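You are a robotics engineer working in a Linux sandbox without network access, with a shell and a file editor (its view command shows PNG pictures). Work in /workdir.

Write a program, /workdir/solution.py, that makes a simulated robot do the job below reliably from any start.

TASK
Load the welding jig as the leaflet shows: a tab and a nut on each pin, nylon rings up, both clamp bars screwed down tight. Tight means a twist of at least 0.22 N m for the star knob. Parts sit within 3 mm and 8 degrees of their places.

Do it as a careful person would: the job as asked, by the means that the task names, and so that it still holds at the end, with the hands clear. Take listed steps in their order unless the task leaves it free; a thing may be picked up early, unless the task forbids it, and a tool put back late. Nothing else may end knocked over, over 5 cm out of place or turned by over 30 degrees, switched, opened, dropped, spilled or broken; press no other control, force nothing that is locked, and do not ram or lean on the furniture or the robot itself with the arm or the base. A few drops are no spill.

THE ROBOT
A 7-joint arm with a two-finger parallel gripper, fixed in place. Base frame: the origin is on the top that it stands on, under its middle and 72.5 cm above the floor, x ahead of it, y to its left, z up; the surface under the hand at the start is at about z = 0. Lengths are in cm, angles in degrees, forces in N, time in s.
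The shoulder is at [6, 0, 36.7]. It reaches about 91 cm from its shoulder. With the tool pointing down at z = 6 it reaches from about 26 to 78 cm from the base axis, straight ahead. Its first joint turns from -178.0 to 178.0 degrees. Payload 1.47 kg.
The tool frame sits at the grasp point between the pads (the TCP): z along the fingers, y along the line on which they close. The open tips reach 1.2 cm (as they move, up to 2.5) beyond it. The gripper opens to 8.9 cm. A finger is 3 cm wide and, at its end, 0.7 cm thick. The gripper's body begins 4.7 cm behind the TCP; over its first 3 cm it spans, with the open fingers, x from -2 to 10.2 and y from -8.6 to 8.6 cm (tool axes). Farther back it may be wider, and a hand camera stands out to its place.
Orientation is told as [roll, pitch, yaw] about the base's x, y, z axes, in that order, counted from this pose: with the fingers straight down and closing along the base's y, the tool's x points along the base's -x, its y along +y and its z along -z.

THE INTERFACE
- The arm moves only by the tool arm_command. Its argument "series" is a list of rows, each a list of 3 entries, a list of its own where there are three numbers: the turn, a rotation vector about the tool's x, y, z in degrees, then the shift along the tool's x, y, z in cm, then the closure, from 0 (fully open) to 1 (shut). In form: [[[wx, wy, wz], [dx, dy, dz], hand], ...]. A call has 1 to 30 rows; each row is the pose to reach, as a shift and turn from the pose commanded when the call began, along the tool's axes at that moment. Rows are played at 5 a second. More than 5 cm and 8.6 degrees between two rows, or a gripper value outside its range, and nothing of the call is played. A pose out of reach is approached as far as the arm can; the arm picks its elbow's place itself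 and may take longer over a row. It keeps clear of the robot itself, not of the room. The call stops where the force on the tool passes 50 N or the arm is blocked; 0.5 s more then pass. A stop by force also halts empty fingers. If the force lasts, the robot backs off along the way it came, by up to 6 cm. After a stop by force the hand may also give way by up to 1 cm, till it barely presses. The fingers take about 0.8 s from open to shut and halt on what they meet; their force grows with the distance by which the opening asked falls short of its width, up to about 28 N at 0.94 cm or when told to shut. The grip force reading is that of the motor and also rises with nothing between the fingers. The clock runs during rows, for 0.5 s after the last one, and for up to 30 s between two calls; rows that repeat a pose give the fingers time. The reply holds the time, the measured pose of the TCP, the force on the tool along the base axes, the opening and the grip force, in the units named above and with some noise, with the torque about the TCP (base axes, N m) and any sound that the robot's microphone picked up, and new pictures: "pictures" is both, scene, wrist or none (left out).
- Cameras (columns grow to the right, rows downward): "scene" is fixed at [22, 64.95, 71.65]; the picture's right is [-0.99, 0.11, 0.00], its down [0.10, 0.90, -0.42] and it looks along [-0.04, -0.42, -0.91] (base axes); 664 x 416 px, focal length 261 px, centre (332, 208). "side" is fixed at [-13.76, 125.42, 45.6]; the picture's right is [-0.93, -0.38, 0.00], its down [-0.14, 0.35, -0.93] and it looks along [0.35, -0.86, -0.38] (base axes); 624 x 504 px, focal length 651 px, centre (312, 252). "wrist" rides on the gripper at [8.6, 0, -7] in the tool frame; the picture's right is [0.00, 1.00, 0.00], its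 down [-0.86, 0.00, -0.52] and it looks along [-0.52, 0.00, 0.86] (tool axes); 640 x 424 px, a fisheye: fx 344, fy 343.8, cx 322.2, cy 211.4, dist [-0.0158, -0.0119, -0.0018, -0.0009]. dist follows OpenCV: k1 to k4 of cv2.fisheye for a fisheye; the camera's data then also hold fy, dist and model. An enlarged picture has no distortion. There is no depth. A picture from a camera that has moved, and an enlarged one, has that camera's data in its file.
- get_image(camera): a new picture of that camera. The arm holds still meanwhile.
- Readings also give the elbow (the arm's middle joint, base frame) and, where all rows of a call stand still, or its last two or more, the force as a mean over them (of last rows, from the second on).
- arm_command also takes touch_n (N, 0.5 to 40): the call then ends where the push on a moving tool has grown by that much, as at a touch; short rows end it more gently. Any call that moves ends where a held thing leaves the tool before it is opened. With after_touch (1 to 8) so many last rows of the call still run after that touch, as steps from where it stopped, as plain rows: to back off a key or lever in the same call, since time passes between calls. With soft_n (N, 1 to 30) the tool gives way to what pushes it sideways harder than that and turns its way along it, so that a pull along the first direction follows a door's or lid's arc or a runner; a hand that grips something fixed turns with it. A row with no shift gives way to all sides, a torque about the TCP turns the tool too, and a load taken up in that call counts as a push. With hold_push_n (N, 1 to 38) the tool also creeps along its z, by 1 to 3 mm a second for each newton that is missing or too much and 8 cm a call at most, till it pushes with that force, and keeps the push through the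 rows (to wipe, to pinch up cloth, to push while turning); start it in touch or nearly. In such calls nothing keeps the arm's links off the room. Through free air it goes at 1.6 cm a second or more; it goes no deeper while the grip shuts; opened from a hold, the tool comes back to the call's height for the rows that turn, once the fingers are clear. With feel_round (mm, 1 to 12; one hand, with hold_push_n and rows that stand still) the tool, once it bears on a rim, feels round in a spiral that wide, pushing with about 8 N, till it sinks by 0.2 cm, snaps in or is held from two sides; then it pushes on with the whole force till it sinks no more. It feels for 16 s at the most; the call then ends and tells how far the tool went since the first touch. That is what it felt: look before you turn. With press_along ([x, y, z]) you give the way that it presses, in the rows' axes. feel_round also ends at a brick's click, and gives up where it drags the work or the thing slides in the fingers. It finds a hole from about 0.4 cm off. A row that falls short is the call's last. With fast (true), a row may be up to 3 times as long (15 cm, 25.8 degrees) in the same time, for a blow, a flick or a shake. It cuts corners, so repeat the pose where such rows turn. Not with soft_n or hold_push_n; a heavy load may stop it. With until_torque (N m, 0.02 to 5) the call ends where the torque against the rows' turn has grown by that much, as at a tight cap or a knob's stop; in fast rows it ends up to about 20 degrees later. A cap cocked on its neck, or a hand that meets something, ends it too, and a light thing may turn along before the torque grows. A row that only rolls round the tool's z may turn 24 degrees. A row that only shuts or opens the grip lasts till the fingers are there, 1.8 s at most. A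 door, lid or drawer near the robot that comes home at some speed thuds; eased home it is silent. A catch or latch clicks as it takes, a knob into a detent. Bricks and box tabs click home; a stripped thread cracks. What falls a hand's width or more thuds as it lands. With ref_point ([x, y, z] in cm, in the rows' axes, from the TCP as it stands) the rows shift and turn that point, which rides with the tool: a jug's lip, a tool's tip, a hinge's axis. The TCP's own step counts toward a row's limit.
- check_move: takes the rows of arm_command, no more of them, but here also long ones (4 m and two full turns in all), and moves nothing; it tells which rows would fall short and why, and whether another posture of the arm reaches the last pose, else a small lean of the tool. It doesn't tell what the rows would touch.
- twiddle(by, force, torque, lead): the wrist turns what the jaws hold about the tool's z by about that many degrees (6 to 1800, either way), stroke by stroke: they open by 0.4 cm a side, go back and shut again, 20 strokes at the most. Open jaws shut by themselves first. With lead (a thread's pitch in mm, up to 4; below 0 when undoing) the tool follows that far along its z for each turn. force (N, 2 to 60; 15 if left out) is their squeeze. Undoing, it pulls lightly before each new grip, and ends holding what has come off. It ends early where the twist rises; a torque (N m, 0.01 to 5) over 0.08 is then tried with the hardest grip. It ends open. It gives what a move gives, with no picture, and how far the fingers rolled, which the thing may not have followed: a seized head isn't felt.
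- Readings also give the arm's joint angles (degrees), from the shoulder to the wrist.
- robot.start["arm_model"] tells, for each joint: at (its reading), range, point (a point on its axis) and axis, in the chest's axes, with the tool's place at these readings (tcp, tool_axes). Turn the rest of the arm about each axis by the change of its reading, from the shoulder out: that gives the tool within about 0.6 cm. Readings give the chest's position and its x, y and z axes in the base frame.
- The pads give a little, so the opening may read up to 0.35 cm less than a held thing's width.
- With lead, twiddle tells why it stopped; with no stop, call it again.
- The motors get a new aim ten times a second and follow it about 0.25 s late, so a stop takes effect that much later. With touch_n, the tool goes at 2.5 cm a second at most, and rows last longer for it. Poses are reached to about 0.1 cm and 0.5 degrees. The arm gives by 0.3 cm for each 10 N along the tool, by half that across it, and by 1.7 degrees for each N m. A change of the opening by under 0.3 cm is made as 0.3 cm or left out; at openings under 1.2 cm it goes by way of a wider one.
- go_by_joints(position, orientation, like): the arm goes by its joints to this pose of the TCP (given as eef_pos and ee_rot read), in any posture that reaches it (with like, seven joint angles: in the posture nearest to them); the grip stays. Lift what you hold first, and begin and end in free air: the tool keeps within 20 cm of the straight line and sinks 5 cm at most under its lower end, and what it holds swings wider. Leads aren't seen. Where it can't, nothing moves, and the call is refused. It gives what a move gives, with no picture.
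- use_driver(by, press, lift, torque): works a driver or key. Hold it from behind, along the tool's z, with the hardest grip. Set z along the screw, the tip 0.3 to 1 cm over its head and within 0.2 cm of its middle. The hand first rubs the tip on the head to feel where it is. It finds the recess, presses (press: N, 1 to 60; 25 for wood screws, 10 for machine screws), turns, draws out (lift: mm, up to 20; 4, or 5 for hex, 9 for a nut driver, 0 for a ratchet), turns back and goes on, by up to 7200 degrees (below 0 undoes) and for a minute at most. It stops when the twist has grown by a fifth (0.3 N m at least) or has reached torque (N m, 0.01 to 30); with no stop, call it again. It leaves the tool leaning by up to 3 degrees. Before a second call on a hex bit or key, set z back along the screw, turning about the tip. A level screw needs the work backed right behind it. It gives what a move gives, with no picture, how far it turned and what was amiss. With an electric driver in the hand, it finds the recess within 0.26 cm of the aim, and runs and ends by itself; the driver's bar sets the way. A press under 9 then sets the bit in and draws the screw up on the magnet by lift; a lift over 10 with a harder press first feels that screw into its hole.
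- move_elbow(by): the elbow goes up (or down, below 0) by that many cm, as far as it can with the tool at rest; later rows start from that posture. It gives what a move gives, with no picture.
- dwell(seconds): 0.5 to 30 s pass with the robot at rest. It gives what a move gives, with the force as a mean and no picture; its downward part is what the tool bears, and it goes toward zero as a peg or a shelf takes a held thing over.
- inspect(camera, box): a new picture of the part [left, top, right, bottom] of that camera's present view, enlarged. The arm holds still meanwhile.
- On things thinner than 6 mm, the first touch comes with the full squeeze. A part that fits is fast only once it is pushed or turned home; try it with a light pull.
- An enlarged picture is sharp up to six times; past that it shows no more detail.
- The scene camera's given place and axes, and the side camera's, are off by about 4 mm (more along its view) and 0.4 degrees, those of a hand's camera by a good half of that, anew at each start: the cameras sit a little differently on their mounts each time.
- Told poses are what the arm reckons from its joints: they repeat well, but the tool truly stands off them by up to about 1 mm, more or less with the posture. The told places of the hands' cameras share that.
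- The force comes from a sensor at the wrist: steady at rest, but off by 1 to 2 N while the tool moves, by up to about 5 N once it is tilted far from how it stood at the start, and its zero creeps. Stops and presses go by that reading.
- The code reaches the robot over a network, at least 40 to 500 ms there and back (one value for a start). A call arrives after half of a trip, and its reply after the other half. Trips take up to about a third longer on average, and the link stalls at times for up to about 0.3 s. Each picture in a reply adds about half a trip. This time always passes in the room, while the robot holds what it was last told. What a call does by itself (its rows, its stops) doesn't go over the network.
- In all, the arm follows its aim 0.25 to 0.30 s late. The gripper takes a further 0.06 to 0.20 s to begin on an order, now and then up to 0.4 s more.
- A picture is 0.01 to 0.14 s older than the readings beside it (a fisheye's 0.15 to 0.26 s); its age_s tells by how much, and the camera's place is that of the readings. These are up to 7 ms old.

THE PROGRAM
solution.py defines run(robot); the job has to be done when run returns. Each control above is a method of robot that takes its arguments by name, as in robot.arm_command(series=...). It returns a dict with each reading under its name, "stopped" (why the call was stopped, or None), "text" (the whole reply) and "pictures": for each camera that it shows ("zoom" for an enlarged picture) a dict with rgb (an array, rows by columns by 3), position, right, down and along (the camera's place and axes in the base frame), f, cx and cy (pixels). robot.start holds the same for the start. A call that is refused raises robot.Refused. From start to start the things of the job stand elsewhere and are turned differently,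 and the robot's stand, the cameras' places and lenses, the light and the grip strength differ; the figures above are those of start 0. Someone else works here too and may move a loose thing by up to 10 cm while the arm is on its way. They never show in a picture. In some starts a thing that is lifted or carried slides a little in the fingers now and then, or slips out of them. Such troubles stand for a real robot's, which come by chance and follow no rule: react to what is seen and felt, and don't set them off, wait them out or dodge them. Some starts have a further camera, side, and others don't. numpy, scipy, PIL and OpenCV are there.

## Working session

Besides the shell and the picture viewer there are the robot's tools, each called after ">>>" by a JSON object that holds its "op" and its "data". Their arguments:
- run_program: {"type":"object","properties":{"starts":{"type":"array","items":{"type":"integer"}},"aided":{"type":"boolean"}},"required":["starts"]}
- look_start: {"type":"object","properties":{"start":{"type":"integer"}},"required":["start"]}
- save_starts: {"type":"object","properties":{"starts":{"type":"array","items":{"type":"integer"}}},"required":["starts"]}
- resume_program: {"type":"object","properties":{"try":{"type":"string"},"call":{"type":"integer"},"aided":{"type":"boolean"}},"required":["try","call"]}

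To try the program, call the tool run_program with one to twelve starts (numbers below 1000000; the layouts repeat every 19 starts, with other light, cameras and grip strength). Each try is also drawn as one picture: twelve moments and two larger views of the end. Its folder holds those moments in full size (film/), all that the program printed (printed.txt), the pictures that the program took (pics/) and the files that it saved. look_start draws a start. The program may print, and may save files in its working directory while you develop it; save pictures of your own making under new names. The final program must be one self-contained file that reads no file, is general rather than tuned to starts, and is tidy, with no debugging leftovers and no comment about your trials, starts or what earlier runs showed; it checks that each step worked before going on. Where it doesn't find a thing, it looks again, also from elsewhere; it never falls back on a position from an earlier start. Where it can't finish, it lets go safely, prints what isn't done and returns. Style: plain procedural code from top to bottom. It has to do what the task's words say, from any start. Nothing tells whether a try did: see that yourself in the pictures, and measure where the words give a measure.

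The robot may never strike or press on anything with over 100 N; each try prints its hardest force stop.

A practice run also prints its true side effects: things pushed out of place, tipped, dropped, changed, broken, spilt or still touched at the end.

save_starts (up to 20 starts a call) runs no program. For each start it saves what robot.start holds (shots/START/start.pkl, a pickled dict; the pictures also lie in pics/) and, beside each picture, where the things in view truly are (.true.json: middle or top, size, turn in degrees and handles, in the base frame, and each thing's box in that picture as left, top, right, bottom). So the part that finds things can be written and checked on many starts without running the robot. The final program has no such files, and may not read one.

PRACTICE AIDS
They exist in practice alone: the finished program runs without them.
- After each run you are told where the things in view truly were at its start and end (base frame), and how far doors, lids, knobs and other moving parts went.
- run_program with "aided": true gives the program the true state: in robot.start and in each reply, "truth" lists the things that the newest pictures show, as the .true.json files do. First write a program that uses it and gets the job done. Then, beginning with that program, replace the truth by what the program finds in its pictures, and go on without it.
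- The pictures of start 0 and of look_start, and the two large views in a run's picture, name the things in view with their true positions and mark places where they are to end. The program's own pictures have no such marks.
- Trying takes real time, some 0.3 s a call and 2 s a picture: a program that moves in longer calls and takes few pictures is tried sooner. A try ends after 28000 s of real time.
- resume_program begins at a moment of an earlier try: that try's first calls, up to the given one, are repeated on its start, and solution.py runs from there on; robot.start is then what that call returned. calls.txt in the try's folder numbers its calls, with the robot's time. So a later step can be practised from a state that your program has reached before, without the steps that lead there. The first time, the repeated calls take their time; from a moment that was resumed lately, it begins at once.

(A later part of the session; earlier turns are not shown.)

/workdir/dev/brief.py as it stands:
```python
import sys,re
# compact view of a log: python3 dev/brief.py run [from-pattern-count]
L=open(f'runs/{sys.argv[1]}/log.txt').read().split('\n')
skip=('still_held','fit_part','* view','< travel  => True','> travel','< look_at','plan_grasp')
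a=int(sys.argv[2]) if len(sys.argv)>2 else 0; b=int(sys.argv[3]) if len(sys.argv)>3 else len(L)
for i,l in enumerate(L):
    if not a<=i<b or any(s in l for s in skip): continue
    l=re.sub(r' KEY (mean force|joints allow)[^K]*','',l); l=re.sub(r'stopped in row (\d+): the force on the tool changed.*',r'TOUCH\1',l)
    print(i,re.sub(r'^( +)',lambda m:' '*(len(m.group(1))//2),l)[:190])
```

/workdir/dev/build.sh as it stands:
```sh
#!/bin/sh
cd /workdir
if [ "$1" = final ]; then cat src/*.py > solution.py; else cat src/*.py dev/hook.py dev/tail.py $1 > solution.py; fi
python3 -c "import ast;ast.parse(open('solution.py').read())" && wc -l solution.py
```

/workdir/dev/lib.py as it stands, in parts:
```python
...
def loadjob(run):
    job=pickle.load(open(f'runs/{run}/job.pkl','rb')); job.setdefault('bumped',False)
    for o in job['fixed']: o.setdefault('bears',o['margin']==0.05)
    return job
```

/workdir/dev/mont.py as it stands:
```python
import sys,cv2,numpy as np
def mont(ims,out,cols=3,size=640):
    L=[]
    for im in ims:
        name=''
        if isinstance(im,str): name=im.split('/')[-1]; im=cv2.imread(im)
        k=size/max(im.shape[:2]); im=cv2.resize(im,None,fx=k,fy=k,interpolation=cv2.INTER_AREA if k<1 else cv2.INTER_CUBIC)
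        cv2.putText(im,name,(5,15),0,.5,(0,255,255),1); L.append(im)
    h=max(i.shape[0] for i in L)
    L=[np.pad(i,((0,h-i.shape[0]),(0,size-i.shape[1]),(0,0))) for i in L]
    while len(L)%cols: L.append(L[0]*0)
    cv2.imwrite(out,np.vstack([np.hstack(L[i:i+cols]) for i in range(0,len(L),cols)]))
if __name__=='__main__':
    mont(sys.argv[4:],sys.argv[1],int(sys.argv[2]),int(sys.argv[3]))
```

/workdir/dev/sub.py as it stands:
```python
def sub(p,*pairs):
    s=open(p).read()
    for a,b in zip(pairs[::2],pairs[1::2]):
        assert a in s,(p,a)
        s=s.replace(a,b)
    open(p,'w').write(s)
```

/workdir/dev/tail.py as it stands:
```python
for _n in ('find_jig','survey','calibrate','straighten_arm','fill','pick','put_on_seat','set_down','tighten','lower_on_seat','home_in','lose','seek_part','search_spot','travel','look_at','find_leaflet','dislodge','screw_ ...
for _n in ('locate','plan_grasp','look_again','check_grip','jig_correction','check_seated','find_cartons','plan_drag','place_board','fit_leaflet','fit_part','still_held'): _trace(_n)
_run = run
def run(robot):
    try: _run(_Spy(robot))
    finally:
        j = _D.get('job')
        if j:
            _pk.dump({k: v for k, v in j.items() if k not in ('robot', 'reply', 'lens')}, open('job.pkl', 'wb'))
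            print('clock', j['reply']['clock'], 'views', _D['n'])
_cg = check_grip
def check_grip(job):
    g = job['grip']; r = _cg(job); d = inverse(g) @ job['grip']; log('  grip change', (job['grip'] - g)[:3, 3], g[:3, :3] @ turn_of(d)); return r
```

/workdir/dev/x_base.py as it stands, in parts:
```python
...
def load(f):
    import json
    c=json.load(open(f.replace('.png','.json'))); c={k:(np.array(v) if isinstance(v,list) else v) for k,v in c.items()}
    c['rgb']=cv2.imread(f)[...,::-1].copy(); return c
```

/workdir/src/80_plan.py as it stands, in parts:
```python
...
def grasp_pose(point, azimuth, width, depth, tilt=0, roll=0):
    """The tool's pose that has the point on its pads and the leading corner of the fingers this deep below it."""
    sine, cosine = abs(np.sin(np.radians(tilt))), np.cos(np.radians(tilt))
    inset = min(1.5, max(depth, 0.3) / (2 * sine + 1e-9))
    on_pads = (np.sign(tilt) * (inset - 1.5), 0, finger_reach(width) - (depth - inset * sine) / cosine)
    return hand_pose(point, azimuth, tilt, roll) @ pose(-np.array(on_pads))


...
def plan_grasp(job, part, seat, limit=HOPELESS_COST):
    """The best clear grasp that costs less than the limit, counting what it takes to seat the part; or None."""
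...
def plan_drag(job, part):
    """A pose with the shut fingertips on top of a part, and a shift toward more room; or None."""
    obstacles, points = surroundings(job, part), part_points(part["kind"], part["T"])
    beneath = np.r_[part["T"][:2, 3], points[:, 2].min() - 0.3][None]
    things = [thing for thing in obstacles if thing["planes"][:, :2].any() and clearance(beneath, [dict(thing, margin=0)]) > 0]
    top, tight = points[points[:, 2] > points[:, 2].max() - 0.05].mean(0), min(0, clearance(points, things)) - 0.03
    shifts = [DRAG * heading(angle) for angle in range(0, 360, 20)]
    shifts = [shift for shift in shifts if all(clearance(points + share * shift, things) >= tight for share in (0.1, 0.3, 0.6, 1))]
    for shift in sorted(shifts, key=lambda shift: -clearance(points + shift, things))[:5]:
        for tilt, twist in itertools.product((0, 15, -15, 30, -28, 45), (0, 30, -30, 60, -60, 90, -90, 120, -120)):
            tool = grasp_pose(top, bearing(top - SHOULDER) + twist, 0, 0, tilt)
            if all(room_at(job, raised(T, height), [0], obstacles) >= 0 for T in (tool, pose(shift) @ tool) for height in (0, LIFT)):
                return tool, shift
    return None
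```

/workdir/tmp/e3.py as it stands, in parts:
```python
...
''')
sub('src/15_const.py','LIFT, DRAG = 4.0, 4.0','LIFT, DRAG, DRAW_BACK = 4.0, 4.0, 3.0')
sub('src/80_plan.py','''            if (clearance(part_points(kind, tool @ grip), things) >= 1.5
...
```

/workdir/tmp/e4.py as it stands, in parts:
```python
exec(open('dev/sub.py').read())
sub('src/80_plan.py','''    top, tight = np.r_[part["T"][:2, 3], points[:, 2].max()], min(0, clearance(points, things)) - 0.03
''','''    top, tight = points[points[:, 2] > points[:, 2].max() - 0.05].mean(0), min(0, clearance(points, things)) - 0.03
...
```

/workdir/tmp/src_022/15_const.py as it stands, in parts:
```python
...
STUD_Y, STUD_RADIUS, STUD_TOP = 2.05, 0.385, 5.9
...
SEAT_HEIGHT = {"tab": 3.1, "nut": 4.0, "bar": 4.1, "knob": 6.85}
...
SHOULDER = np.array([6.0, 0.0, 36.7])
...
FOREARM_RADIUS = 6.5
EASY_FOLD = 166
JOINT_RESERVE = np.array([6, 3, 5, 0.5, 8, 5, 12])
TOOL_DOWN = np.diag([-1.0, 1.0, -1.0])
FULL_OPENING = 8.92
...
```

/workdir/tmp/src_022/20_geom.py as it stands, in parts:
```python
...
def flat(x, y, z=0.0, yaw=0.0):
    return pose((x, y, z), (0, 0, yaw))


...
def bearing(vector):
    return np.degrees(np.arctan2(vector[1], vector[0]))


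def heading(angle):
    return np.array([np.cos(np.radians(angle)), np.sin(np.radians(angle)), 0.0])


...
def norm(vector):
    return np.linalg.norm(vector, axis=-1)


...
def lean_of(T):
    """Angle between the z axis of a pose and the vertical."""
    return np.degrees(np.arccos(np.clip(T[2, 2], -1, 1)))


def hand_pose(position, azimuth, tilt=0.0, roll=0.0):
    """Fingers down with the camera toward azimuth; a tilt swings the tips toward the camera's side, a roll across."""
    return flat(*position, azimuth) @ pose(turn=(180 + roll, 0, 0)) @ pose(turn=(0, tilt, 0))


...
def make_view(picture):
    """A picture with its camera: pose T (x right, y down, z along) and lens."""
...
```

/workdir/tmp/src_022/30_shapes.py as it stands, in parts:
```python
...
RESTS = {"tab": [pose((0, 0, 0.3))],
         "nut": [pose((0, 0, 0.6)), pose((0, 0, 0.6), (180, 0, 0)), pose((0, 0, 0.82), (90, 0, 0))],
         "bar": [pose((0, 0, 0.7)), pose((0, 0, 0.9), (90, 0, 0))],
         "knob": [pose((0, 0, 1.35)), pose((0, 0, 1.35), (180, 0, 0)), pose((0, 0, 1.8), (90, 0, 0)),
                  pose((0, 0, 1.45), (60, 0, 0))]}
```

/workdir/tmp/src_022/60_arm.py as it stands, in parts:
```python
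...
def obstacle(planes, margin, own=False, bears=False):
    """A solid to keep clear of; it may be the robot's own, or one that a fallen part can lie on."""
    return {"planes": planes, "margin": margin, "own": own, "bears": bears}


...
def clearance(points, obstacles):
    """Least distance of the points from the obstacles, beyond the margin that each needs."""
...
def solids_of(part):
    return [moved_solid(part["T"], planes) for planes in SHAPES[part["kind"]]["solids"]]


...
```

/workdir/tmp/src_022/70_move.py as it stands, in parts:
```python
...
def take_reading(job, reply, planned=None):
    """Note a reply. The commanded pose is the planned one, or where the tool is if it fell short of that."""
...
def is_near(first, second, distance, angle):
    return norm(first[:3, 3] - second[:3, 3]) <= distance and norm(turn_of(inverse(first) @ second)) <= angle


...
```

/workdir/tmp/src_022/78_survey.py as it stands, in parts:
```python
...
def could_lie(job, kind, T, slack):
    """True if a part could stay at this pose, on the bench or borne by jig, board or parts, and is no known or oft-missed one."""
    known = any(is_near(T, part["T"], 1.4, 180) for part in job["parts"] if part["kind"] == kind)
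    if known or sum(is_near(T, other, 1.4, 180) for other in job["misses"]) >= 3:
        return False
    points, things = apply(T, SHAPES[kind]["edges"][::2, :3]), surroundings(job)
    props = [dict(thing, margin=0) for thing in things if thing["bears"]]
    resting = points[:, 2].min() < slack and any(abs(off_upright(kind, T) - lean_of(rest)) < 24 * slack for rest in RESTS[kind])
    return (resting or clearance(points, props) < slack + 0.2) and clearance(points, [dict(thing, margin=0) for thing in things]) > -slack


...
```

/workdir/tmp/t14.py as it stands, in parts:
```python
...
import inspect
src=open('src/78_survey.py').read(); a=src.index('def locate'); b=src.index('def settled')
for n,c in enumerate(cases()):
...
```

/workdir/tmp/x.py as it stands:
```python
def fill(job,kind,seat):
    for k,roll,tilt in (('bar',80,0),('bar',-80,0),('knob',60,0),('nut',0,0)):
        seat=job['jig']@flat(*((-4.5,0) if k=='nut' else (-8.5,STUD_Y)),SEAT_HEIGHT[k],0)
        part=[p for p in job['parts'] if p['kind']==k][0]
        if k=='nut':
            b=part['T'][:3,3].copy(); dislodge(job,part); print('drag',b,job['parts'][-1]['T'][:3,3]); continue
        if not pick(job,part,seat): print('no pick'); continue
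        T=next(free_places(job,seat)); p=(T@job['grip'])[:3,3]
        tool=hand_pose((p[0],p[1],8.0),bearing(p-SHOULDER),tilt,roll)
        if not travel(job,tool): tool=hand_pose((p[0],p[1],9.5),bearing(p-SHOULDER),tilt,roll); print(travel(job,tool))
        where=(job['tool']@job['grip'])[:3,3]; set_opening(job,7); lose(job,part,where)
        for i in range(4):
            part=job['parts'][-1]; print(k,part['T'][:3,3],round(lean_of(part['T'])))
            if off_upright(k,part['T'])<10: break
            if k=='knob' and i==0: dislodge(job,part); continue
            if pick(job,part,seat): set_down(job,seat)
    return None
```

```bash
cd /workdir; sed -n '395,600p' runs/022_start43/calls.txt | awk '{printf "%s:%s:%s ", $1,$2,substr($4,1,5)} END{print ""}'; python3 - <<'E'
import json,glob,os
import numpy as np
for f in sorted(glob.glob('runs/022_start43/pics/*.json')):
    n=int(os.path.basename(f)[:3])
    if 400<=n<=640:
        d=json.load(open(f)); p=np.array(d['position']); a=np.array(d['along'])
        print(os.path.basename(f)[:8], np.round(p,1), np.round(p+a*(1-p[2])/a[2],1), round(d['f']))
E
```

```text
395:661.1:arm_c 396:661.1:inspe 397:661.5:check 398:664.1:arm_c 399:664.2:inspe 400:664.5:check 401:668.0:arm_c 402:668.0:inspe 403:698.1:check 404:700.5:arm_c 405:700.6:inspe 406:700.9:check 407:703.9:arm_c 408:704.0:inspe 409:704.3:check 410:708.9:arm_c 411:709.0:inspe 412:724.1:check 413:727.3:arm_c 414:727.4:inspe 415:727.6:check 416:730.8:arm_c 417:730.8:inspe 418:731.1:check 419:735.5:arm_c 420:735.6:inspe 421:761.1:check 422:766.0:arm_c 423:766.0:inspe 424:766.4:check 425:771.0:arm_c 426:771.1:inspe 427:771.3:check 428:776.6:arm_c 429:779.6:arm_c 430:779.6:inspe 431:806.0:check 432:811.0:arm_c 433:811.0:inspe 434:811.3:check 435:814.3:arm_c 436:814.4:inspe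 437:814.7:check 438:818.5:arm_c 439:818.6:inspe 440:843.8:check 441:847.4:arm_c 442:847.5:inspe 443:847.7:check 444:852.3:arm_c 445:852.4:inspe 446:852.6:check 447:857.9:arm_c 448:860.9:arm_c 449:861.0:inspe 450:887.2:check 451:892.5:arm_c 452:892.5:inspe 453:892.8:check 454:897.4:arm_c 455:897.5:inspe 456:897.8:check 457:903.2:arm_c 458:906.2:arm_c 459:906.3:inspe 460:935.2:check 461:939.6:arm_c 462:939.7:inspe 463:940.0:check 464:944.6:arm_c 465:944.7:inspe 466:945.0:check 467:950.2:arm_c 468:953.2:arm_c 469:953.3:inspe 470:972.8:check 471:977.2:arm_c 472:977.3:inspe 473:977.6:check 474:982.2:arm_c 475:982.3:inspe 476:982.6:check 477:987.8:arm_c 478:990.8:arm_c 479:990.9:inspe 480:1020.0:check 481:1025.4:arm_c 482:1025.5:inspe 483:1025.8:check 484:1030.4:arm_c 485:1030.4:inspe 486:1030.7:check 487:1035.9:arm_c 488:1039.0:arm_c 489:1039.0:inspe 490:1069.1:check 491:1073.5:arm_c 492:1073.6:inspe 493:1073.9:check 494:1078.5:arm_c 495:1078.6:inspe 496:1078.9:check 497:1084.1:arm_c 498:1087.1:arm_c 499:1087.2:inspe 500:1107.4:check 501:1112.2:arm_c 502:1112.3:inspe 503:1112.5:check 504:1117.1:arm_c 505:1117.2:inspe 506:1117.5:check 507:1122.7:arm_c 508:1125.8:arm_c 509:1125.8:inspe 510:1141.5:check 511:1145.1:arm_c 512:1145.1:inspe 513:1146.7:check 514:1148.5:arm_c 515:1148.5:inspe 516:1151.0:arm_c 517:1152.4:arm_c 518:1154.2:arm_c 519:1155.8:arm_c 520:1157.4:arm_c 521:1158.9:arm_c 522:1161.3:check 523:1163.3:arm_c 524:1163.3:inspe 525:1165.0:check 526:1167.0:arm_c 527:1167.0:inspe 528:1168.5:check 529:1170.3:arm_c 530:1170.3:inspe 531:1172.7:check 532:1174.7:arm_c 533:1174.8:inspe 534:1176.3:check 535:1178.3:arm_c 536:1178.4:inspe 537:1180.0:check 538:1181.8:arm_c 539:1181.9:inspe 540:1184.3:check 541:1186.3:arm_c 542:1186.4:inspe 543:1188.8:check 544:1191.0:arm_c 545:1191.0:inspe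 546:1192.6:check 547:1194.6:arm_c 548:1194.7:inspe 549:1196.7:check 550:1198.5:arm_c 551:1198.6:inspe 552:1201.1:check 553:1203.1:arm_c 554:1203.2:inspe 555:1206.5:arm_c 556:1207.9:arm_c 557:1209.7:arm_c 558:1211.3:arm_c 559:1213.0:arm_c 560:1214.2:arm_c 561:1214.3:check 562:1217.5:arm_c 563:1221.9:arm_c 564:1224.0:arm_c 565:1224.0:check 566:1227.0:arm_c 567:1227.1:inspe 568:1227.4:check 569:1232.0:arm_c 570:1232.1:inspe 571:1232.4:check 572:1237.6:arm_c 573:1240.7:arm_c 574:1240.7:inspe 575:1259.0:check 576:1263.6:arm_c 577:1263.7:inspe 578:1264.0:check 579:1268.6:arm_c 580:1268.7:inspe 581:1269.0:check 582:1274.2:arm_c 583:1277.2:arm_c 584:1277.3:inspe 585:1293.6:check 586:1297.3:arm_c 587:1297.3:inspe 588:1299.0:check 589:1300.8:arm_c 590:1300.9:inspe 591:1302.6:check 592:1303.7:arm_c 593:1303.7:inspe 594:1305.5:check 595:1307.3:arm_c 596:1307.3:inspe 597:1309.8:arm_c 598:1311.4:arm_c 599:1313.0:arm_c 600:1314.6:arm_c 
401_zoom [ 28.9 -75.5  21. ] [ 30.2 -80.3   1. ] 1218
404_zoom [ 26.  -77.2  21. ] [ 29.6 -80.5   1. ] 1201
407_zoom [ 32.  -75.5  21. ] [ 30.8 -80.3   1. ] 1203
412_zoom [ 28.5 -74.7  21. ] [ 30.  -79.4   1. ] 820
415_zoom [ 24.  -78.6  21. ] [ 28.6 -80.6   1. ] 820
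418_zoom [ 32.3 -74.6  21. ] [ 31.  -79.4   1. ] 819
421_zoom [ 28.8 -75.6  21. ] [ 30.3 -80.4   1. ] 1203
424_zoom [ 26.1 -77.2  21. ] [ 29.7 -80.6   1. ] 1202
427_zoom [ 32.  -75.5  21. ] [ 30.9 -80.3   1. ] 1203
432_zoom [ 28.6 -74.7  21. ] [ 30.  -79.4   1. ] 819
435_zoom [ 24.  -78.5  21. ] [ 28.6 -80.5   1. ] 819
438_zoom [ 32.2 -74.6  21. ] [ 31.1 -79.5   1. ] 821
441_zoom [ 28.8 -75.5  21.1] [ 30.2 -80.3   1. ] 1218
444_zoom [ 26.  -77.2  21. ] [ 29.7 -80.5   1. ] 1201
447_zoom [ 32.  -75.5  21.1] [ 30.9 -80.3   1. ] 1219
451_zoom [ 28.5 -74.6  21.1] [ 30.  -79.4   1. ] 820
454_zoom [ 24.1 -78.6  21. ] [ 28.6 -80.5   1. ] 818
457_zoom [ 34.4 -75.5  21. ] [ 31.7 -79.5   1. ] 817
460_zoom [ 27.6 -71.7  27.2] [ 29.5 -77.9   1. ] 473
463_zoom [ 21.1 -77.3  27.2] [ 27.  -79.9   1. ] 473
467_zoom [ 36.2 -72.9  27.2] [ 32.8 -78.3   1. ] 470
470_zoom [ 33.7 -74.1  27.6] [ 28.9 -60.9   1. ] 473
473_zoom [ 37.6 -59.5  27.6] [ 26.6 -68.7   1. ] 473
478_zoom [ 21.3 -65.6  27.6] [ 35.6 -65.5   1. ] 470
481_zoom [ 41.2 -56.7  27.2] [ 44.5 -62.2   1. ] 470
484_zoom [ 36.5 -64.   27.2] [ 42.8 -64.9   1. ] 470
488_zoom [ 46.3 -55.2  27.2] [ 46.5 -61.7   1. ] 473
491_zoom [ 15.7 -74.5  27.6] [ 14.  -60.5   1. ] 470
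494_zoom [ 22.7 -61.2  27.5] [ 10.  -67.6   1. ] 470
498_zoom [  5.5 -63.4  27.6] [ 19.4 -66.6   1. ] 470
502_zoom [ 34.6 -57.7  27.6] [ 28.4 -44.9   1. ] 470
505_zoom [ 36.9 -42.7  27.6] [ 27.  -53.1   1. ] 473
509_zoom [ 21.3 -50.5  27.6] [ 35.6 -48.9   1. ] 473
513_zoom [ 27.3 -54.8  22. ] [ 23.3 -44.3   1. ] 616
516_zoom [ 30.  -43.3  22. ] [ 21.6 -50.6   1. ] 610
520_zoom [ 17.5 -48.2  22. ] [ 28.6 -48.    1. ] 617
523_zoom [ 16.1 -58.5  27.6] [ 13.7 -44.6   1. ] 470
526_zoom [ 22.5 -44.9  27.6] [ 10.2 -51.9   1. ] 470
531_zoom [  5.4 -47.8  27.6] [ 19.5 -50.4   1. ] 470
534_zoom [ 52.3 -56.6  27.6] [ 43.4 -45.5   1. ] 470
537_zoom [ 51.2 -41.5  27.6] [ 44.  -53.8   1. ] 473
541_zoom [ 37.8 -52.5  27.6] [ 51.2 -47.8   1. ] 470
545_zoom [ 27.9 -42.5  22. ] [ 22.9 -32.5   1. ] 616
548_zoom [ 29.5 -30.7  22. ] [ 21.9 -39.    1. ] 616
552_zoom [ 17.5 -37.   22. ] [ 28.6 -35.6   1. ] 616
555_zoom [ 30.2 -34.2  17.5] [ 25.1 -26.9   1. ] 943
558_zoom [ 30.2 -25.   17.4] [ 25.2 -32.2   1. ] 946
563_zoom [ 21.6 -31.1  17.5] [ 30.1 -28.8   1. ] 944
566_zoom [ 29.1 -39.   18.9] [ 26.  -27.9   1. ] 591
569_zoom [ 30.5 -39.9  18.9] [ 27.1 -29.    1. ] 591
578_zoom [ 31.  -38.9  20.5] [ 27.3 -31.3   1. ] 623
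581_zoom [ 31.6 -41.4  19. ] [ 28.3 -30.4   1. ] 591
584_zoom [ 30.6 -41.1  19. ] [ 27.4 -30.1   1. ] 592
587_zoom [ 30.5 -41.1  17.6] [ 27.3 -26.4   1. ] 556
590_zoom [ 31.5 -41.3  19. ] [ 28.3 -30.3   1. ] 590
593_zoom [ 30.5 -40.9  18.9] [ 27.3 -29.9   1. ] 591
597_zoom [ 30.9 -39.3  20.5] [ 27.4 -31.7   1. ] 616
600_zoom [ 30.3 -41.4  17.6] [ 27.4 -26.8   1. ] 556
603_zoom [ 30.5 -41.7  18.9] [ 27.5 -30.6   1. ] 591
606_zoom [ 30.7 -40.7  19.3] [ 27.3 -29.5   1. ] 608
609_zoom [ 30.9 -39.1  20.5] [ 27.4 -31.5   1. ] 622
622_zoom [ 32.8 -37.1  19.7] [ 26.9 -29.    1. ] 729
625_zoom [ 32.7 -26.6  19.7] [ 27.  -34.8   1. ] 729
629_zoom [ 22.8 -33.7  19.6] [ 32.5 -31.    1. ] 729
633_zoom [ 31.2 -34.5  17.5] [ 26.  -27.4   1. ] 943
636_zoom [ 31.  -25.4  17.5] [ 26.  -32.7   1. ] 946
640_zoom [ 22.5 -31.6  17.5] [ 31.  -29.1   1. ] 943
```

```bash
cd /workdir; sed -n '330,395p' runs/022_start43/calls.txt | awk '{printf "%s:%s:%s ", $1,$2,substr($4,1,5)} END{print ""}'; python3 - <<'E'
import json,glob,os
import numpy as np
from PIL import Image, ImageDraw
fs=[]
for f in sorted(glob.glob('runs/022_start43/pics/*.json')):
    n=int(os.path.basename(f)[:3])
    if 340<=n<=402:
        d=json.load(open(f)); p=np.array(d['position']); a=np.array(d['along'])
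        print(os.path.basename(f)[:8], np.round(p,1), np.round(p+a*(1-p[2])/a[2],1), round(d['f'])); fs.append(f)
S=250
im=Image.new('RGB',(S*6,S*((len(fs)+5)//6)))
for i,f in enumerate(fs):
    t=Image.open(f[:-5]+'.png').resize((S,S)); ImageDraw.Draw(t).text((3,3),os.path.basename(f)[:3],fill=(255,255,0)); im.paste(t,(S*(i%6),S*(i//6)))
im.save('tmp/a.png')
E
```

```text
330:456.4:arm_c 331:456.5:inspe 332:475.3:check 333:478.3:arm_c 334:478.4:inspe 335:478.7:check 336:481.7:arm_c 337:481.8:inspe 338:482.1:check 339:486.5:arm_c 340:486.6:inspe 341:516.7:check 342:520.5:arm_c 343:524.3:arm_c 344:525.8:arm_c 345:529.8:arm_c 346:531.6:arm_c 347:531.7:check 348:534.7:arm_c 349:534.8:inspe 350:535.0:check 351:538.1:arm_c 352:538.1:inspe 353:538.5:check 354:543.1:arm_c 355:543.1:inspe 356:546.6:check 357:549.6:arm_c 358:549.7:inspe 359:550.0:check 360:552.6:arm_c 361:552.7:inspe 362:553.0:check 363:556.2:arm_c 364:556.3:inspe 365:588.6:arm_c 366:588.7:check 367:591.3:arm_c 368:591.4:inspe 369:591.7:check 370:594.8:arm_c 371:594.9:inspe 372:595.2:check 373:599.0:arm_c 374:599.1:inspe 375:602.7:check 376:605.4:arm_c 377:605.4:inspe 378:605.7:check 379:608.3:arm_c 380:608.4:inspe 381:608.7:check 382:611.9:arm_c 383:612.0:inspe 384:644.0:arm_c 385:644.1:check 386:646.5:arm_c 387:646.6:inspe 388:646.9:check 389:650.1:arm_c 390:650.2:inspe 391:650.5:check 392:654.4:arm_c 393:654.4:inspe 394:658.6:check 395:661.1:arm_c 
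360_zoom [ 34.  -73.4  18.1] [ 36.3 -74.7   1. ] 683
364_zoom [ 33.  -67.8  21. ] [ 34.8 -72.3   1. ] 820
368_zoom [ 29.  -72.1  21. ] [ 33.6 -73.7   1. ] 819
371_zoom [ 39.  -68.2  21. ] [ 36.7 -72.4   1. ] 818
375_zoom [ 32.1 -73.   21. ] [ 33.8 -77.6   1. ] 1218
378_zoom [ 28.5 -76.6  21. ] [ 33.1 -78.3   1. ] 1202
381_zoom [ 37.3 -73.5  21. ] [ 34.9 -77.7   1. ] 1202
391_zoom [ 28.6 -74.5  21. ] [ 30.  -79.3   1. ] 819
394_zoom [ 24.1 -78.4  20.9] [ 28.6 -80.4   1. ] 809
397_zoom [ 34.5 -75.3  20.9] [ 31.8 -79.4   1. ] 808
401_zoom [ 28.9 -75.5  21. ] [ 30.2 -80.3   1. ] 1218
```

View /workdir/tmp/a.png

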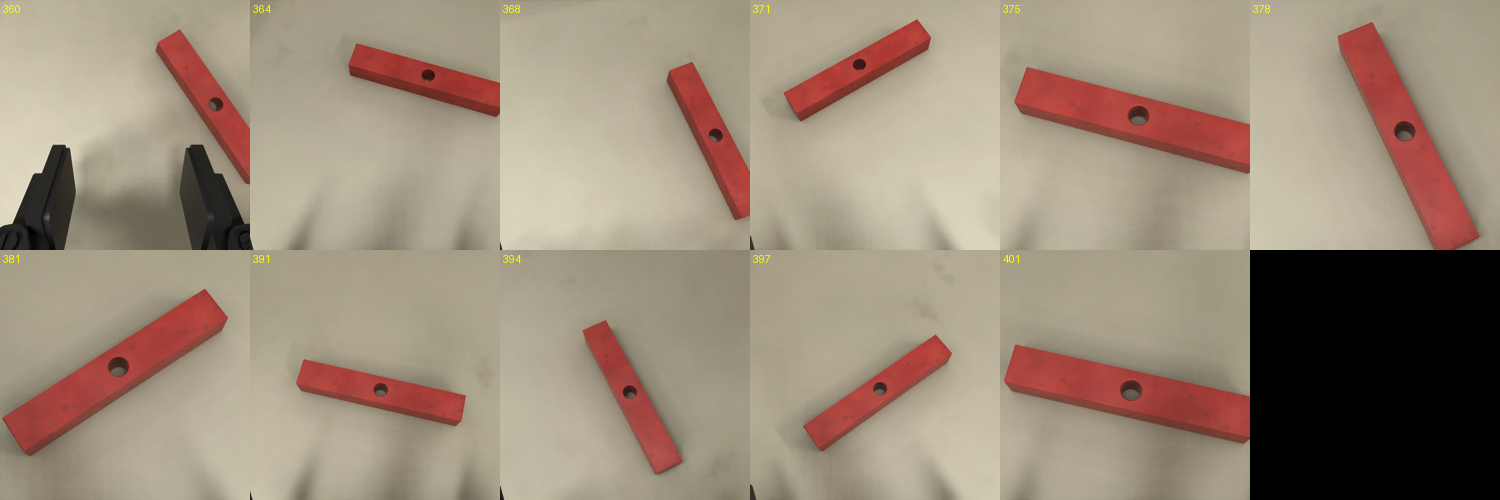

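```bash
cd /workdir; python3 - <<'E'
exec(open('dev/sub.py').read())
sub('src/80_plan.py','''    """A pose with the shut fingertips on top of a part, and a shift toward more room; or None."""
''','''    """A pose with the shut fingertips on top of a part, and a shift toward more room and easier reach; or None."""
''','''    top, tight = points[points[:, 2] > points[:, 2].max() - 0.05].mean(0), min(0, clearance(points, things)) - 0.03
''','''    face, tight = points[points[:, 2] > points[:, 2].max() - 0.05], min(0, clearance(points, things)) - 0.03
    middle, nearest = face.mean(0), face[norm(face - SHOULDER).argmin()]

    def gain(shift):
        distance = norm((middle + shift - SHOULDER)[:2])
        return min(clearance(points + shift, things), 5) - abs(distance - np.clip(distance, *EASY_REACH))

''','''    for shift in sorted(shifts, key=lambda shift: -clearance(points + shift, things))[:5]:
        for tilt, twist in itertools.product((0, 15, -15, 30, -28, 45), (0, 30, -30, 60, -60, 90, -90, 120, -120)):
            tool = grasp_pose(top, bearing(top - SHOULDER) + twist, 0, 0, tilt)
''','''    for top, shift in itertools.product((middle, 0.3 * middle + 0.7 * nearest), sorted(shifts, key=gain, reverse=True)[:5]):
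        for tilt, twist in itertools.product((0, 15, -15, 30, -28, 45, 58), (0, 30, -30, 60, -60, 90, -90, 120, -120)):
            tool = grasp_pose(top, bearing(top - SHOULDER) + twist, 0, 0, tilt)
''')
sub('src/15_const.py','EASY_FOLD = 166\n','EASY_FOLD = 166\nEASY_REACH = (22, 68)\n')
sub('src/78_survey.py','''    known = any(is_near(T, part["T"], 1.4, 180) for part in job["parts"] if part["kind"] == kind)
    if known or sum(''','''    others = [obstacle(planes, 0) for part in job["parts"] for planes in solids_of(part)]
    known = any(is_near(T, part["T"], 1.4, 180) for part in job["parts"] if part["kind"] == kind)
    if known or clearance(T[None, :3, 3], others) < 0.5 - slack or sum(''')
E
cat dev/lib.py | head -40; ls dev tmp/*.py; grep -l "resume\|job.pkl" dev/* tmp/*.py
```

```text
import glob,json,pickle,os,time
for _f in sorted(glob.glob('/workdir/src/*.py')): exec(compile(open(_f).read(),_f,'exec'))
import sys; sys.path.insert(0,'/workdir/dev')
from mont import mont
np.set_printoptions(precision=2,suppress=True,linewidth=160)
def loadv(f):
    c=json.load(open(f.replace('.png','.json'))); c['rgb']=cv2.imread(f)[...,::-1].copy(); return make_view(c)
def draw(view,shape,T,im=None,col=(0,255,0),k=1,gamma=0.7):
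    if im is None:
        im=(255*(view['rgb'][...,::-1]/255.)**gamma).astype(np.uint8).copy()
        if k!=1: im=cv2.resize(im,None,fx=k,fy=k,interpolation=cv2.INTER_CUBIC)
    e=seen_edges(view,shape,T)
    for p in project(view,apply(T,e[:,:3])): cv2.circle(im,tuple(int(x) for x in np.round(((p+.5)*k-.5)*16)),14,col,-1,cv2.LINE_AA,4)
    return im
def tool_of(view):
    c=np.eye(4); c[:3,:3]=Rotation.from_matrix(np.array([[0,1,0],[-.8565,0,-.5162],[-.5162,0,.8565]]).T).as_matrix(); c[:3,3]=(8.57,0,-7.04)
    return view['told']@inverse(c)
def truth(s):
    T={}
    for f in glob.glob(f'/workdir/shots/{s}/pics/*.true.json'):
        for t in json.load(open(f))['things']: T[(t['name'],tuple(t['centre']))]=t
    return list(T.values())
def loadp(f):
    v=pickle.load(open(f,'rb')); v['rgb']=cv2.imdecode(v.pop('png'),1)[...,::-1].copy(); return v
def survey_views(run):
    J,e=pickle.load(open(f'runs/{run}/cal.pkl','rb')); L=[]
    for i in range(2,8):
        v=loadp(f'runs/{run}/v{i:03d}.pkl')
        if v['dist'] is not None: L.append(v)
    return J,e,L
RUNS={0:'009_start0',5:'009_start5',**{s:f'010_start{s}' for s in (1,3,7,9,11,14,17,18)}}
def loadjob(run):
    job=pickle.load(open(f'runs/{run}/job.pkl','rb')); job.setdefault('bumped',False)
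    for o in job['fixed']: o.setdefault('bears',o['margin']==0.05)
    return job
tmp/cases.py
tmp/e1.py
tmp/e2.py
tmp/e3.py
tmp/e4.py
tmp/final_022.py
tmp/j.py
tmp/j2.py
tmp/q.py
tmp/t.py
tmp/t1.py
tmp/t10.py
tmp/t11.py
tmp/t12.py
tmp/t13.py
tmp/t14.py
tmp/t15.py
tmp/t16.py
tmp/t17.py
tmp/t18.py
tmp/t2.py
tmp/t20.py
tmp/t21.py
tmp/t22.py
tmp/t3.py
tmp/t4.py
tmp/t5.py
tmp/t6.py
tmp/t7.py
tmp/t8.py
tmp/t9.py
tmp/v.py
tmp/x.py
tmp/x_survey.py

dev:
brief.py
build.sh
collect.py
hook.py
inject.py
lib.py
mont.py
odd.sh
sub.py
tail.py
x_base.py
x_exp.py
dev/lib.py
dev/tail.py
tmp/j2.py
tmp/t11.py
tmp/t16.py
tmp/t17.py
tmp/t18.py
tmp/t21.py
```

```bash
cd /workdir; cat > tmp/t23.py <<'E'
exec(open('dev/lib.py').read())
job=loadjob('023_start43')
attainable=lambda j,t:True
job['parts']=[p for p in job['parts'] if p['kind'] in('tab','nut')]
job['commanded']=hand_pose((30,-50,20),-70); job['held']=None
print(job['model']['range'])
for kind,rel in (('bar',90),('bar',45),('bar',0),('nut',0),('knob',0),('tab',0),('tab',90)):
    out=[]
    for r in (80,82,84,85,86,87,88,90):
        b=-75; T=flat(*(SHOULDER+r*heading(b))[:2],0,b+rel)@RESTS[kind][0]
        part={'kind':kind,'T':T,'seated':False}
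        seat=job['jig']@flat(8.5,STUD_Y,SEAT_HEIGHT['bar']) if kind in('bar','knob') else job['jig']@flat(12.5,0,SEAT_HEIGHT[kind]+1.5,90)
        g=plan_grasp(job,part,seat) if r<=85 else None; d=plan_drag(job,part)
        out.append('%d:%s/%s'%(r,'-' if g is None else '%d%s'%(g['cost'],'d' if g['direct'] else ''),'-' if d is None else '%.0f,%.1f'%(180-lean_of(d[0]),d[1]@heading(b))))
    print(kind,rel,*out,flush=True)
E
timeout 560 python3 tmp/t23.py
```

```text
[[-175.  175.]
 [-116.  118.]
 [-175.  175.]
 [  -3.  181.]
 [-175.  175.]
 [ -95.  178.]
 [-175.  175.]]
bar 90 80:152/30,-4.0 82:-/30,-4.0 84:-/45,-4.0 85:-/45,-4.0 86:-/58,-3.9 87:-/- 88:-/- 90:-/-
bar 45 80:45d/30,-4.0 82:83d/30,-4.0 84:128d/45,-4.0 85:151/45,-4.0 86:-/58,-3.9 87:-/45,-4.0 88:-/45,-4.0 90:-/-
bar 0 80:30d/30,-4.0 82:30d/30,-4.0 84:40d/45,-4.0 85:55d/45,-4.0 86:-/58,-3.9 87:-/45,-4.0 88:-/45,-4.0 90:-/-
nut 0 80:30d/30,-4.0 82:30d/30,-4.0 84:40d/45,-4.0 85:50d/45,-4.0 86:-/58,-3.9 87:-/- 88:-/- 90:-/-
knob 0 80:20d/30,-4.0 82:30d/30,-4.0 84:40d/45,-4.0 85:50d/45,-4.0 86:-/58,-4.0 87:-/45,-4.0 88:-/- 90:-/-
tab 0 80:38d/30,-4.0 82:38d/30,-4.0 84:48d/45,-4.0 85:58d/45,-4.0 86:-/45,-4.0 87:-/45,-4.0 88:-/- 90:-/-
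tab 90 80:38d/30,-4.0 82:48d/30,-4.0 84:60d/45,-4.0 85:71d/45,-4.0 86:-/45,-4.0 87:-/- 88:-/- 90:-/-
```

```bash
cd /workdir; python3 - <<'E'
import pickle,numpy as np
exec(open('dev/lib.py').read())
job=loadjob('023_start43')
parts=[p for p in job['parts'] if p['kind'] in('tab','nut')]
bars=[p for p in job['parts'] if p['kind']=='bar']
parts.append(max(bars,key=lambda p:p['T'][1,3]))
parts+=[{'kind':'bar','T':flat(35.5,-74.2,0.7,0),'seated':False},{'kind':'knob','T':flat(33.15,-52.85,1.35,18),'seated':False},{'kind':'knob','T':flat(27.15,-63.65,1.35,-15),'seated':False}]
job['parts']=parts; job['misses']=[]
import base64,zlib
b=base64.b64encode(zlib.compress(pickle.dumps(job))).decode()
open('tmp/x.py','w').write('''
import base64,zlib
def start_job(robot):
    job=_pk.loads(zlib.decompress(base64.b64decode(%r)))
    job['robot']=robot; job['opening']=5
    take_reading(job, robot.dwell(seconds=0.5))
    job['lens']=make_view(robot.get_image(camera='wrist')['pictures']['wrist'])
    return job
def load_jig(job):
    for kind,x in (('bar',8.5),):
        seat=job['jig']@flat(x,STUD_Y,SEAT_HEIGHT[kind])
        if fill(job,kind,seat) is None: return 'bar'
'''%b)
E
dev/build.sh tmp/x.py
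```

```text
1826 solution.py
```

>>> {"op": "resume_program", "data": {"try": "022_start43", "call": 321, "aided": true}}

```text
start 43: the program ran to its end; ended at 698 s after 106 calls; force stops 0; side effects: none; picture: runs/024_start43/film.png
truly, at the start (base frame, cm): strap tab middle [20.5, -4.8, 2.3], turned 24.0 degrees; nylon insert nut middle [13.0, -25.8, 0.6], turned -93.0 degrees; strap tab middle [29.0, -1.3, 2.3], turned 19.0 degrees; nylon insert nut middle [14.0, -68.0, 0.6], turned 144.0 degrees; strap tab middle [23.5, -12.2, 2.3], turned 21.0 degrees; nylon insert nut middle [36.0, -40.1, 0.6], turned 0.0 degrees; strap tab middle [32.0, -8.8, 2.3], turned 25.0 degrees; nylon insert nut middle [32.6, -59.1, 0.6], turned 48.0 degrees; clamp bar middle [9.8, -40.5, 0.7], turned 14.0 degrees; clamp bar middle [35.5, -74.2, 0.7], turned 0.0 degrees; star knob middle [33.1, -52.8, 1.4], turned 18.0 degrees; star knob middle [27.1, -63.6, 1.4], turned -15.0 degrees; leaflet middle [53.2, -33.4, 13.3], turned -77.0 degrees; parts board middle [26.3, -6.8, 1.0], turned -68.0 degrees
truly, at the end (base frame, cm): strap tab middle [24.4, -40.6, 3.1], turned 0.0 degrees; nylon insert nut middle [24.5, -23.5, 4.0], turned -90.0 degrees; strap tab middle [24.5, -48.5, 3.1], turned 0.0 degrees; nylon insert nut middle [24.5, -48.6, 4.0], turned 150.0 degrees; strap tab middle [24.5, -23.5, 3.1], turned 0.0 degrees; nylon insert nut middle [24.5, -31.5, 4.0], turned -30.0 degrees; strap tab middle [24.5, -31.6, 3.1], turned 0.0 degrees; nylon insert nut middle [24.4, -40.5, 4.0], turned 27.0 degrees; clamp bar middle [26.6, -27.5, 4.1], turned 90.0 degrees; clamp bar middle [26.6, -44.6, 4.1], turned 90.0 degrees; star knob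 middle [33.1, -52.8, 1.4], turned 18.0 degrees; star knob middle [27.1, -63.6, 1.4], turned -15.0 degrees; leaflet middle [53.2, -33.4, 13.3], turned -77.0 degrees; parts board middle [26.3, -6.8, 1.0], turned -68.0 degrees
The jig is loaded and both knobs are tight.
clock 698.0 views 18
```

```bash
cd /workdir; python3 dev/brief.py 024_start43 | grep -E '^[0-9]+ {1,3}[<>.-]' | grep -v -E 'look_at|home_in|! check|search_spot' | cut -c1-170 | head -60
```

```text
0 . t444 [32.06 -72.44 7.21 | az -28.1 lean 39.8] w5.12 F [-0.2, 0.2, 0.1] M [-0.06, 0.02, -0.01] J [-89, 71, 25, 64, 21, 24, -75]  g0
1 > fill bar [26.62 -44.58 4.10 | az -90.0 lean 0.0]
2  > pick <bar [35.50 -74.20 0.70 | az 0.0 lean 0.0]> [26.62 -44.58 4.10 | az -90.0 lean 0.0]
9   - look_again <bar [35.50 -74.20 0.70 | az 0.0 lean 0.0]> => False 
10   > lose <bar [35.50 -74.20 0.70 | az 0.0 lean 0.0]> [ 35.5 -74.2   0.7]
56   < lose  => None (20.6s)
57  < pick  => False (32.5s)
58  > pick <bar [34.19 -79.97 0.70 | az 4.3 lean 0.0]> [26.62 -44.58 4.10 | az -90.0 lean 0.0]
60  < pick  => False (54.2s)
61  > pick <bar [34.19 -79.97 0.70 | az 4.3 lean 0.0]> [26.62 -44.58 4.10 | az -90.0 lean 0.0]
63  < pick  => False (53.0s)
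64  > pick <bar [34.19 -79.97 0.70 | az 4.3 lean 0.0]> [26.62 -44.58 4.10 | az -90.0 lean 0.0]
66  < pick  => False (52.7s)
67  > dislodge <bar [34.19 -79.97 0.70 | az 4.3 lean 0.0]>
68   - plan_drag <bar [34.19 -79.97 0.70 | az 4.3 lean 0.0]> => ([33.84 -79.08 4.18 | az -70.6 lean 45.0], [-0.69  3.94  0.  ]) 
72   . t537 [33.91 -79.13 4.25 | az -70.6 lean 44.8] w0.00 F [0.1, -0.4, 0.4] M [-0.03, 0.01, 0.01] J [-61, 95, -27, 30, 51, 14, -22] TOUCH16
73   . t539 [33.89 -79.15 4.24 | az -70.6 lean 44.9] w0.00 F [-0.6, 1.3, 3.2] M [0.0, 0.01, 0.01] J [-61, 95, -26, 30, 51, 14, -22]  g21
74   . t543 [33.27 -75.24 4.23 | az -70.6 lean 45.1] w0.00 F [0.3, -1.7, 2.3] M [-0.12, -0.05, 0.02] J [-60, 79, -9, 56, 61, 0, -49]  g21
75   > lose <bar [34.19 -79.97 0.70 | az 4.3 lean 0.0]> [ 33.55 -76.08   0.88]
121   < lose  => None (6.9s)
122  < dislodge  => None (7.2s)
123  > pick <bar [34.06 -75.98 0.70 | az 4.2 lean 0.0]> [26.62 -44.58 4.10 | az -90.0 lean 0.0]
130   - look_again <bar [34.06 -75.98 0.70 | az 4.2 lean 0.0]> => True 
132   . t630 [32.45 -73.66 7.46 | az -168.7 lean 27.9] w3.08 F [0.0, -0.2, -0.2] M [-0.01, 0.01, 0.02] J [-76, 72, 7, 54, 17, 32, 83]  g0
133   . t631 [33.25 -74.36 5.58 | az -168.7 lean 28.0] w3.08 F [-0.2, -0.1, 0.0] M [-0.02, -0.01, 0.02] J [-75, 78, 6, 45, 17, 34, 84]  g0
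134   . t633 [34.08 -74.93 3.47 | az -168.8 lean 28.0] w3.08 F [-0.2, -0.1, 0.3] M [0.01, 0.03, 0.02] J [-73, 91, 6, 24, 15, 42, 87]  g0
135   . t635 [34.11 -75.02 3.69 | az -168.8 lean 28.2] w1.88 F [0.9, -0.4, 2.5] M [-0.02, 0.02, -0.04] J [-73, 91, 6, 24, 15, 42, 87]  g28
136   . t637 [32.38 -73.60 7.36 | az -168.8 lean 28.0] w1.84 F [0.0, 0.0, -2.2] M [-0.02, 0.0, 0.01] J [-76, 72, 7, 54, 18, 32, 82]  g28
138  < pick  => True (48.9s)
139  > set_down [26.62 -44.58 4.10 | az -90.0 lean 0.0]
170   . t658 [17.16 -61.02 5.41 | az -79.9 lean 20.1] w1.84 F [0.0, 0.2, -2.2] M [-0.05, 0.01, 0.0] J [-81, 72, 5, 45, -4, 82, 2]  g28
171   . t661 [17.21 -60.99 3.97 | az -79.9 lean 20.1] w1.84 F [0.4, -0.3, -2.2] M [0.03, 0.06, 0.02] J [-81, 74, 5, 44, -4, 81, 1] TOUCH13
173   . t663 [17.21 -61.00 3.97 | az -79.9 lean 20.1] w3.28 F [0.2, -0.1, -0.1] M [0.0, 0.04, 0.01] J [-81, 74, 5, 44, -4, 81, 1]  g0
174   . t666 [17.37 -61.95 8.74 | az -79.8 lean 20.1] w3.28 F [0.3, -0.1, -0.2] M [0.0, 0.06, 0.02] J [-81, 74, 4, 36, -4, 89, 1]  g0
175  < set_down  => True 
176  > pick <bar [17.14 -61.10 0.70 | az 100.2 lean 0.0]> [26.62 -44.58 4.10 | az -90.0 lean 0.0]
183   - look_again <bar [17.14 -61.10 0.70 | az 100.2 lean 0.0]> => True 
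185   . t670 [17.30 -61.22 6.93 | az -78.5 lean 0.1] w3.28 F [0.2, 0.0, 0.3] M [-0.02, 0.04, 0.0] J [-83, 49, 4, 87, -5, 42, 2]  g0
186   . t671 [17.24 -61.29 4.95 | az -78.5 lean 0.1] w3.28 F [0.2, 0.1, -0.1] M [-0.03, 0.04, 0.01] J [-83, 52, 4, 86, -5, 40, 2]  g0
187   . t673 [17.19 -61.24 2.96 | az -78.5 lean 0.1] w3.28 F [0.3, -0.1, 0.0] M [0.0, 0.06, 0.0] J [-83, 54, 4, 86, -5, 39, 2]  g0
188   . t674 [17.25 -61.16 2.97 | az -78.6 lean 0.3] w1.80 F [-0.4, 0.1, 0.1] M [0.06, 0.01, 0.01] J [-83, 55, 4, 85, -5, 39, 1]  g28
189   . t677 [17.19 -61.21 6.97 | az -78.6 lean 0.3] w1.80 F [0.6, -0.1, -2.6] M [0.0, 0.1, 0.01] J [-83, 49, 4, 87, -4, 42, 1]  g28
191  < pick  => True 
192  > put_on_seat [26.62 -44.58 4.10 | az -90.0 lean 0.0]
198   - check_grip  => True 
201   - jig_correction [26.62 -44.58 4.10 | az -90.0 lean 0.0] => [0.01 0.05 -0.05 | az 0.0 lean 0.0] 
202   > lower_on_seat [26.61 -44.53 4.05 | az 90.0 lean 0.0]
209   < lower_on_seat  => 0.04 
210   . t692 [26.55 -44.53 6.35 | az -90.0 lean 0.4] w2.48 F [0.4, -0.2, 0.1] M [0.01, 0.07, 0.0] J [-70, 32, 4, 123, -4, 25, 27]  g0
211   . t694 [26.51 -44.50 11.38 | az -90.0 lean 0.4] w2.48 F [0.4, 0.1, -0.4] M [-0.04, 0.06, 0.0] J [-70, 24, 5, 124, -3, 31, 26]  g0
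212  < put_on_seat  => True 
214  - check_seated <bar [26.65 -44.57 4.09 | az 90.1 lean 0.1]> [26.62 -44.58 4.10 | az -90.0 lean 0.0] => True 
215 < fill  => <bar [26.68 -44.62 4.08 | az -89.9 lean 0.3]> (250.5s)
216 . t698 [26.58 -44.56 19.39 | az -90.0 lean 0.5] w2.48 F [0.4, -0.3, -0.1] M [0.02, 0.07, 0.01] J [-70, 14, 5, 122, -1, 43, 25]  g0
```

```bash
cd /workdir; cat dev/odd.sh; for r in runs/017_* runs/023_*; do echo $r $(grep -c '> lose' $r/log.txt) $(grep -B1 '> lose' $r/log.txt | grep -c 'look_again') $(grep -c 'left the\|leaves\|slip' $r/log.txt); done; grep -n '> lose' runs/023_start43/log.txt | cut -c1-150; head -c 600 runs/022_start43/calls.txt | tr '\n' ';'
```

```text
#!/bin/sh
# unusual events in the logs of a batch
for d in runs/$1_*; do echo "== $d"; grep -n "> lose\|> set_down\|> dislodge\|pick  => False\|put_on_seat  => False\|check_grip  => False\|check_seated.*=> False\|screw_down  => False\|straighten_arm  => False\|seek_part  =>\|blocked\|passed 50\|over 50\|INJECTED" $d/log.txt | sed -E 's/^([0-9]+): */\1 /; s/\| az [-0-9.]+ //g; s/ F \[.*J \[[^]]*\]//' | cut -c1-${W:-70} | head -${N:-14} | tr '\n' ';'; echo; done
runs/017_start12 1 1 0
runs/017_start14 0 0 0
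runs/017_start15 1 0 0
runs/017_start19 1 0 0
runs/017_start20 1 0 1
runs/017_start21 0 0 0
runs/017_start22 0 0 0
runs/017_start23 1 1 0
runs/023_start43 2 1 1
455:    > lose <nut [14.10 -68.05 0.60 | az 23.6 lean 0.0]> [ 14.1  -68.05   0.6 ]
548:    > lose <nut [5.97 -66.08 0.60 | az 25.6 lean 0.0]> [ 17.77 -55.02   6.07]
1 0.2 s check_move;2 5.0 s arm_command;3 5.1 s inspect;4 6.2 s check_move;5 8.0 s arm_command;6 8.1 s get_image;7 10.0 s check_move;8 15.2 s arm_command;9 15.3 s inspect;10 15.6 s check_move;11 19.4 s arm_command;12 19.4 s inspect;13 19.7 s check_move;14 24.1 s arm_command;15 24.2 s inspect;16 24.5 s check_move;17 30.2 s arm_command;18 32.1 s go_by_joints;19 33.7 s go_by_joints;20 35.2 s go_by_joints;21 37.0 s go_by_joints;22 37.0 s check_move;23 42.1 s arm_command;24 42.2 s inspect;25 42.5 s check_move;26 47.5 s arm_command;27 47.6 s get_image;28 48.6 s inspect;29 49.0 s inspect;30 50.7 s ins
```

```bash
cd /workdir; dev/build.sh; rm -rf tmp/src_025; cp -r src tmp/src_025; df -h . | tail -1
```

```text
1814 solution.py
/dev/vda        252G  7.2G   74G   9% /
```

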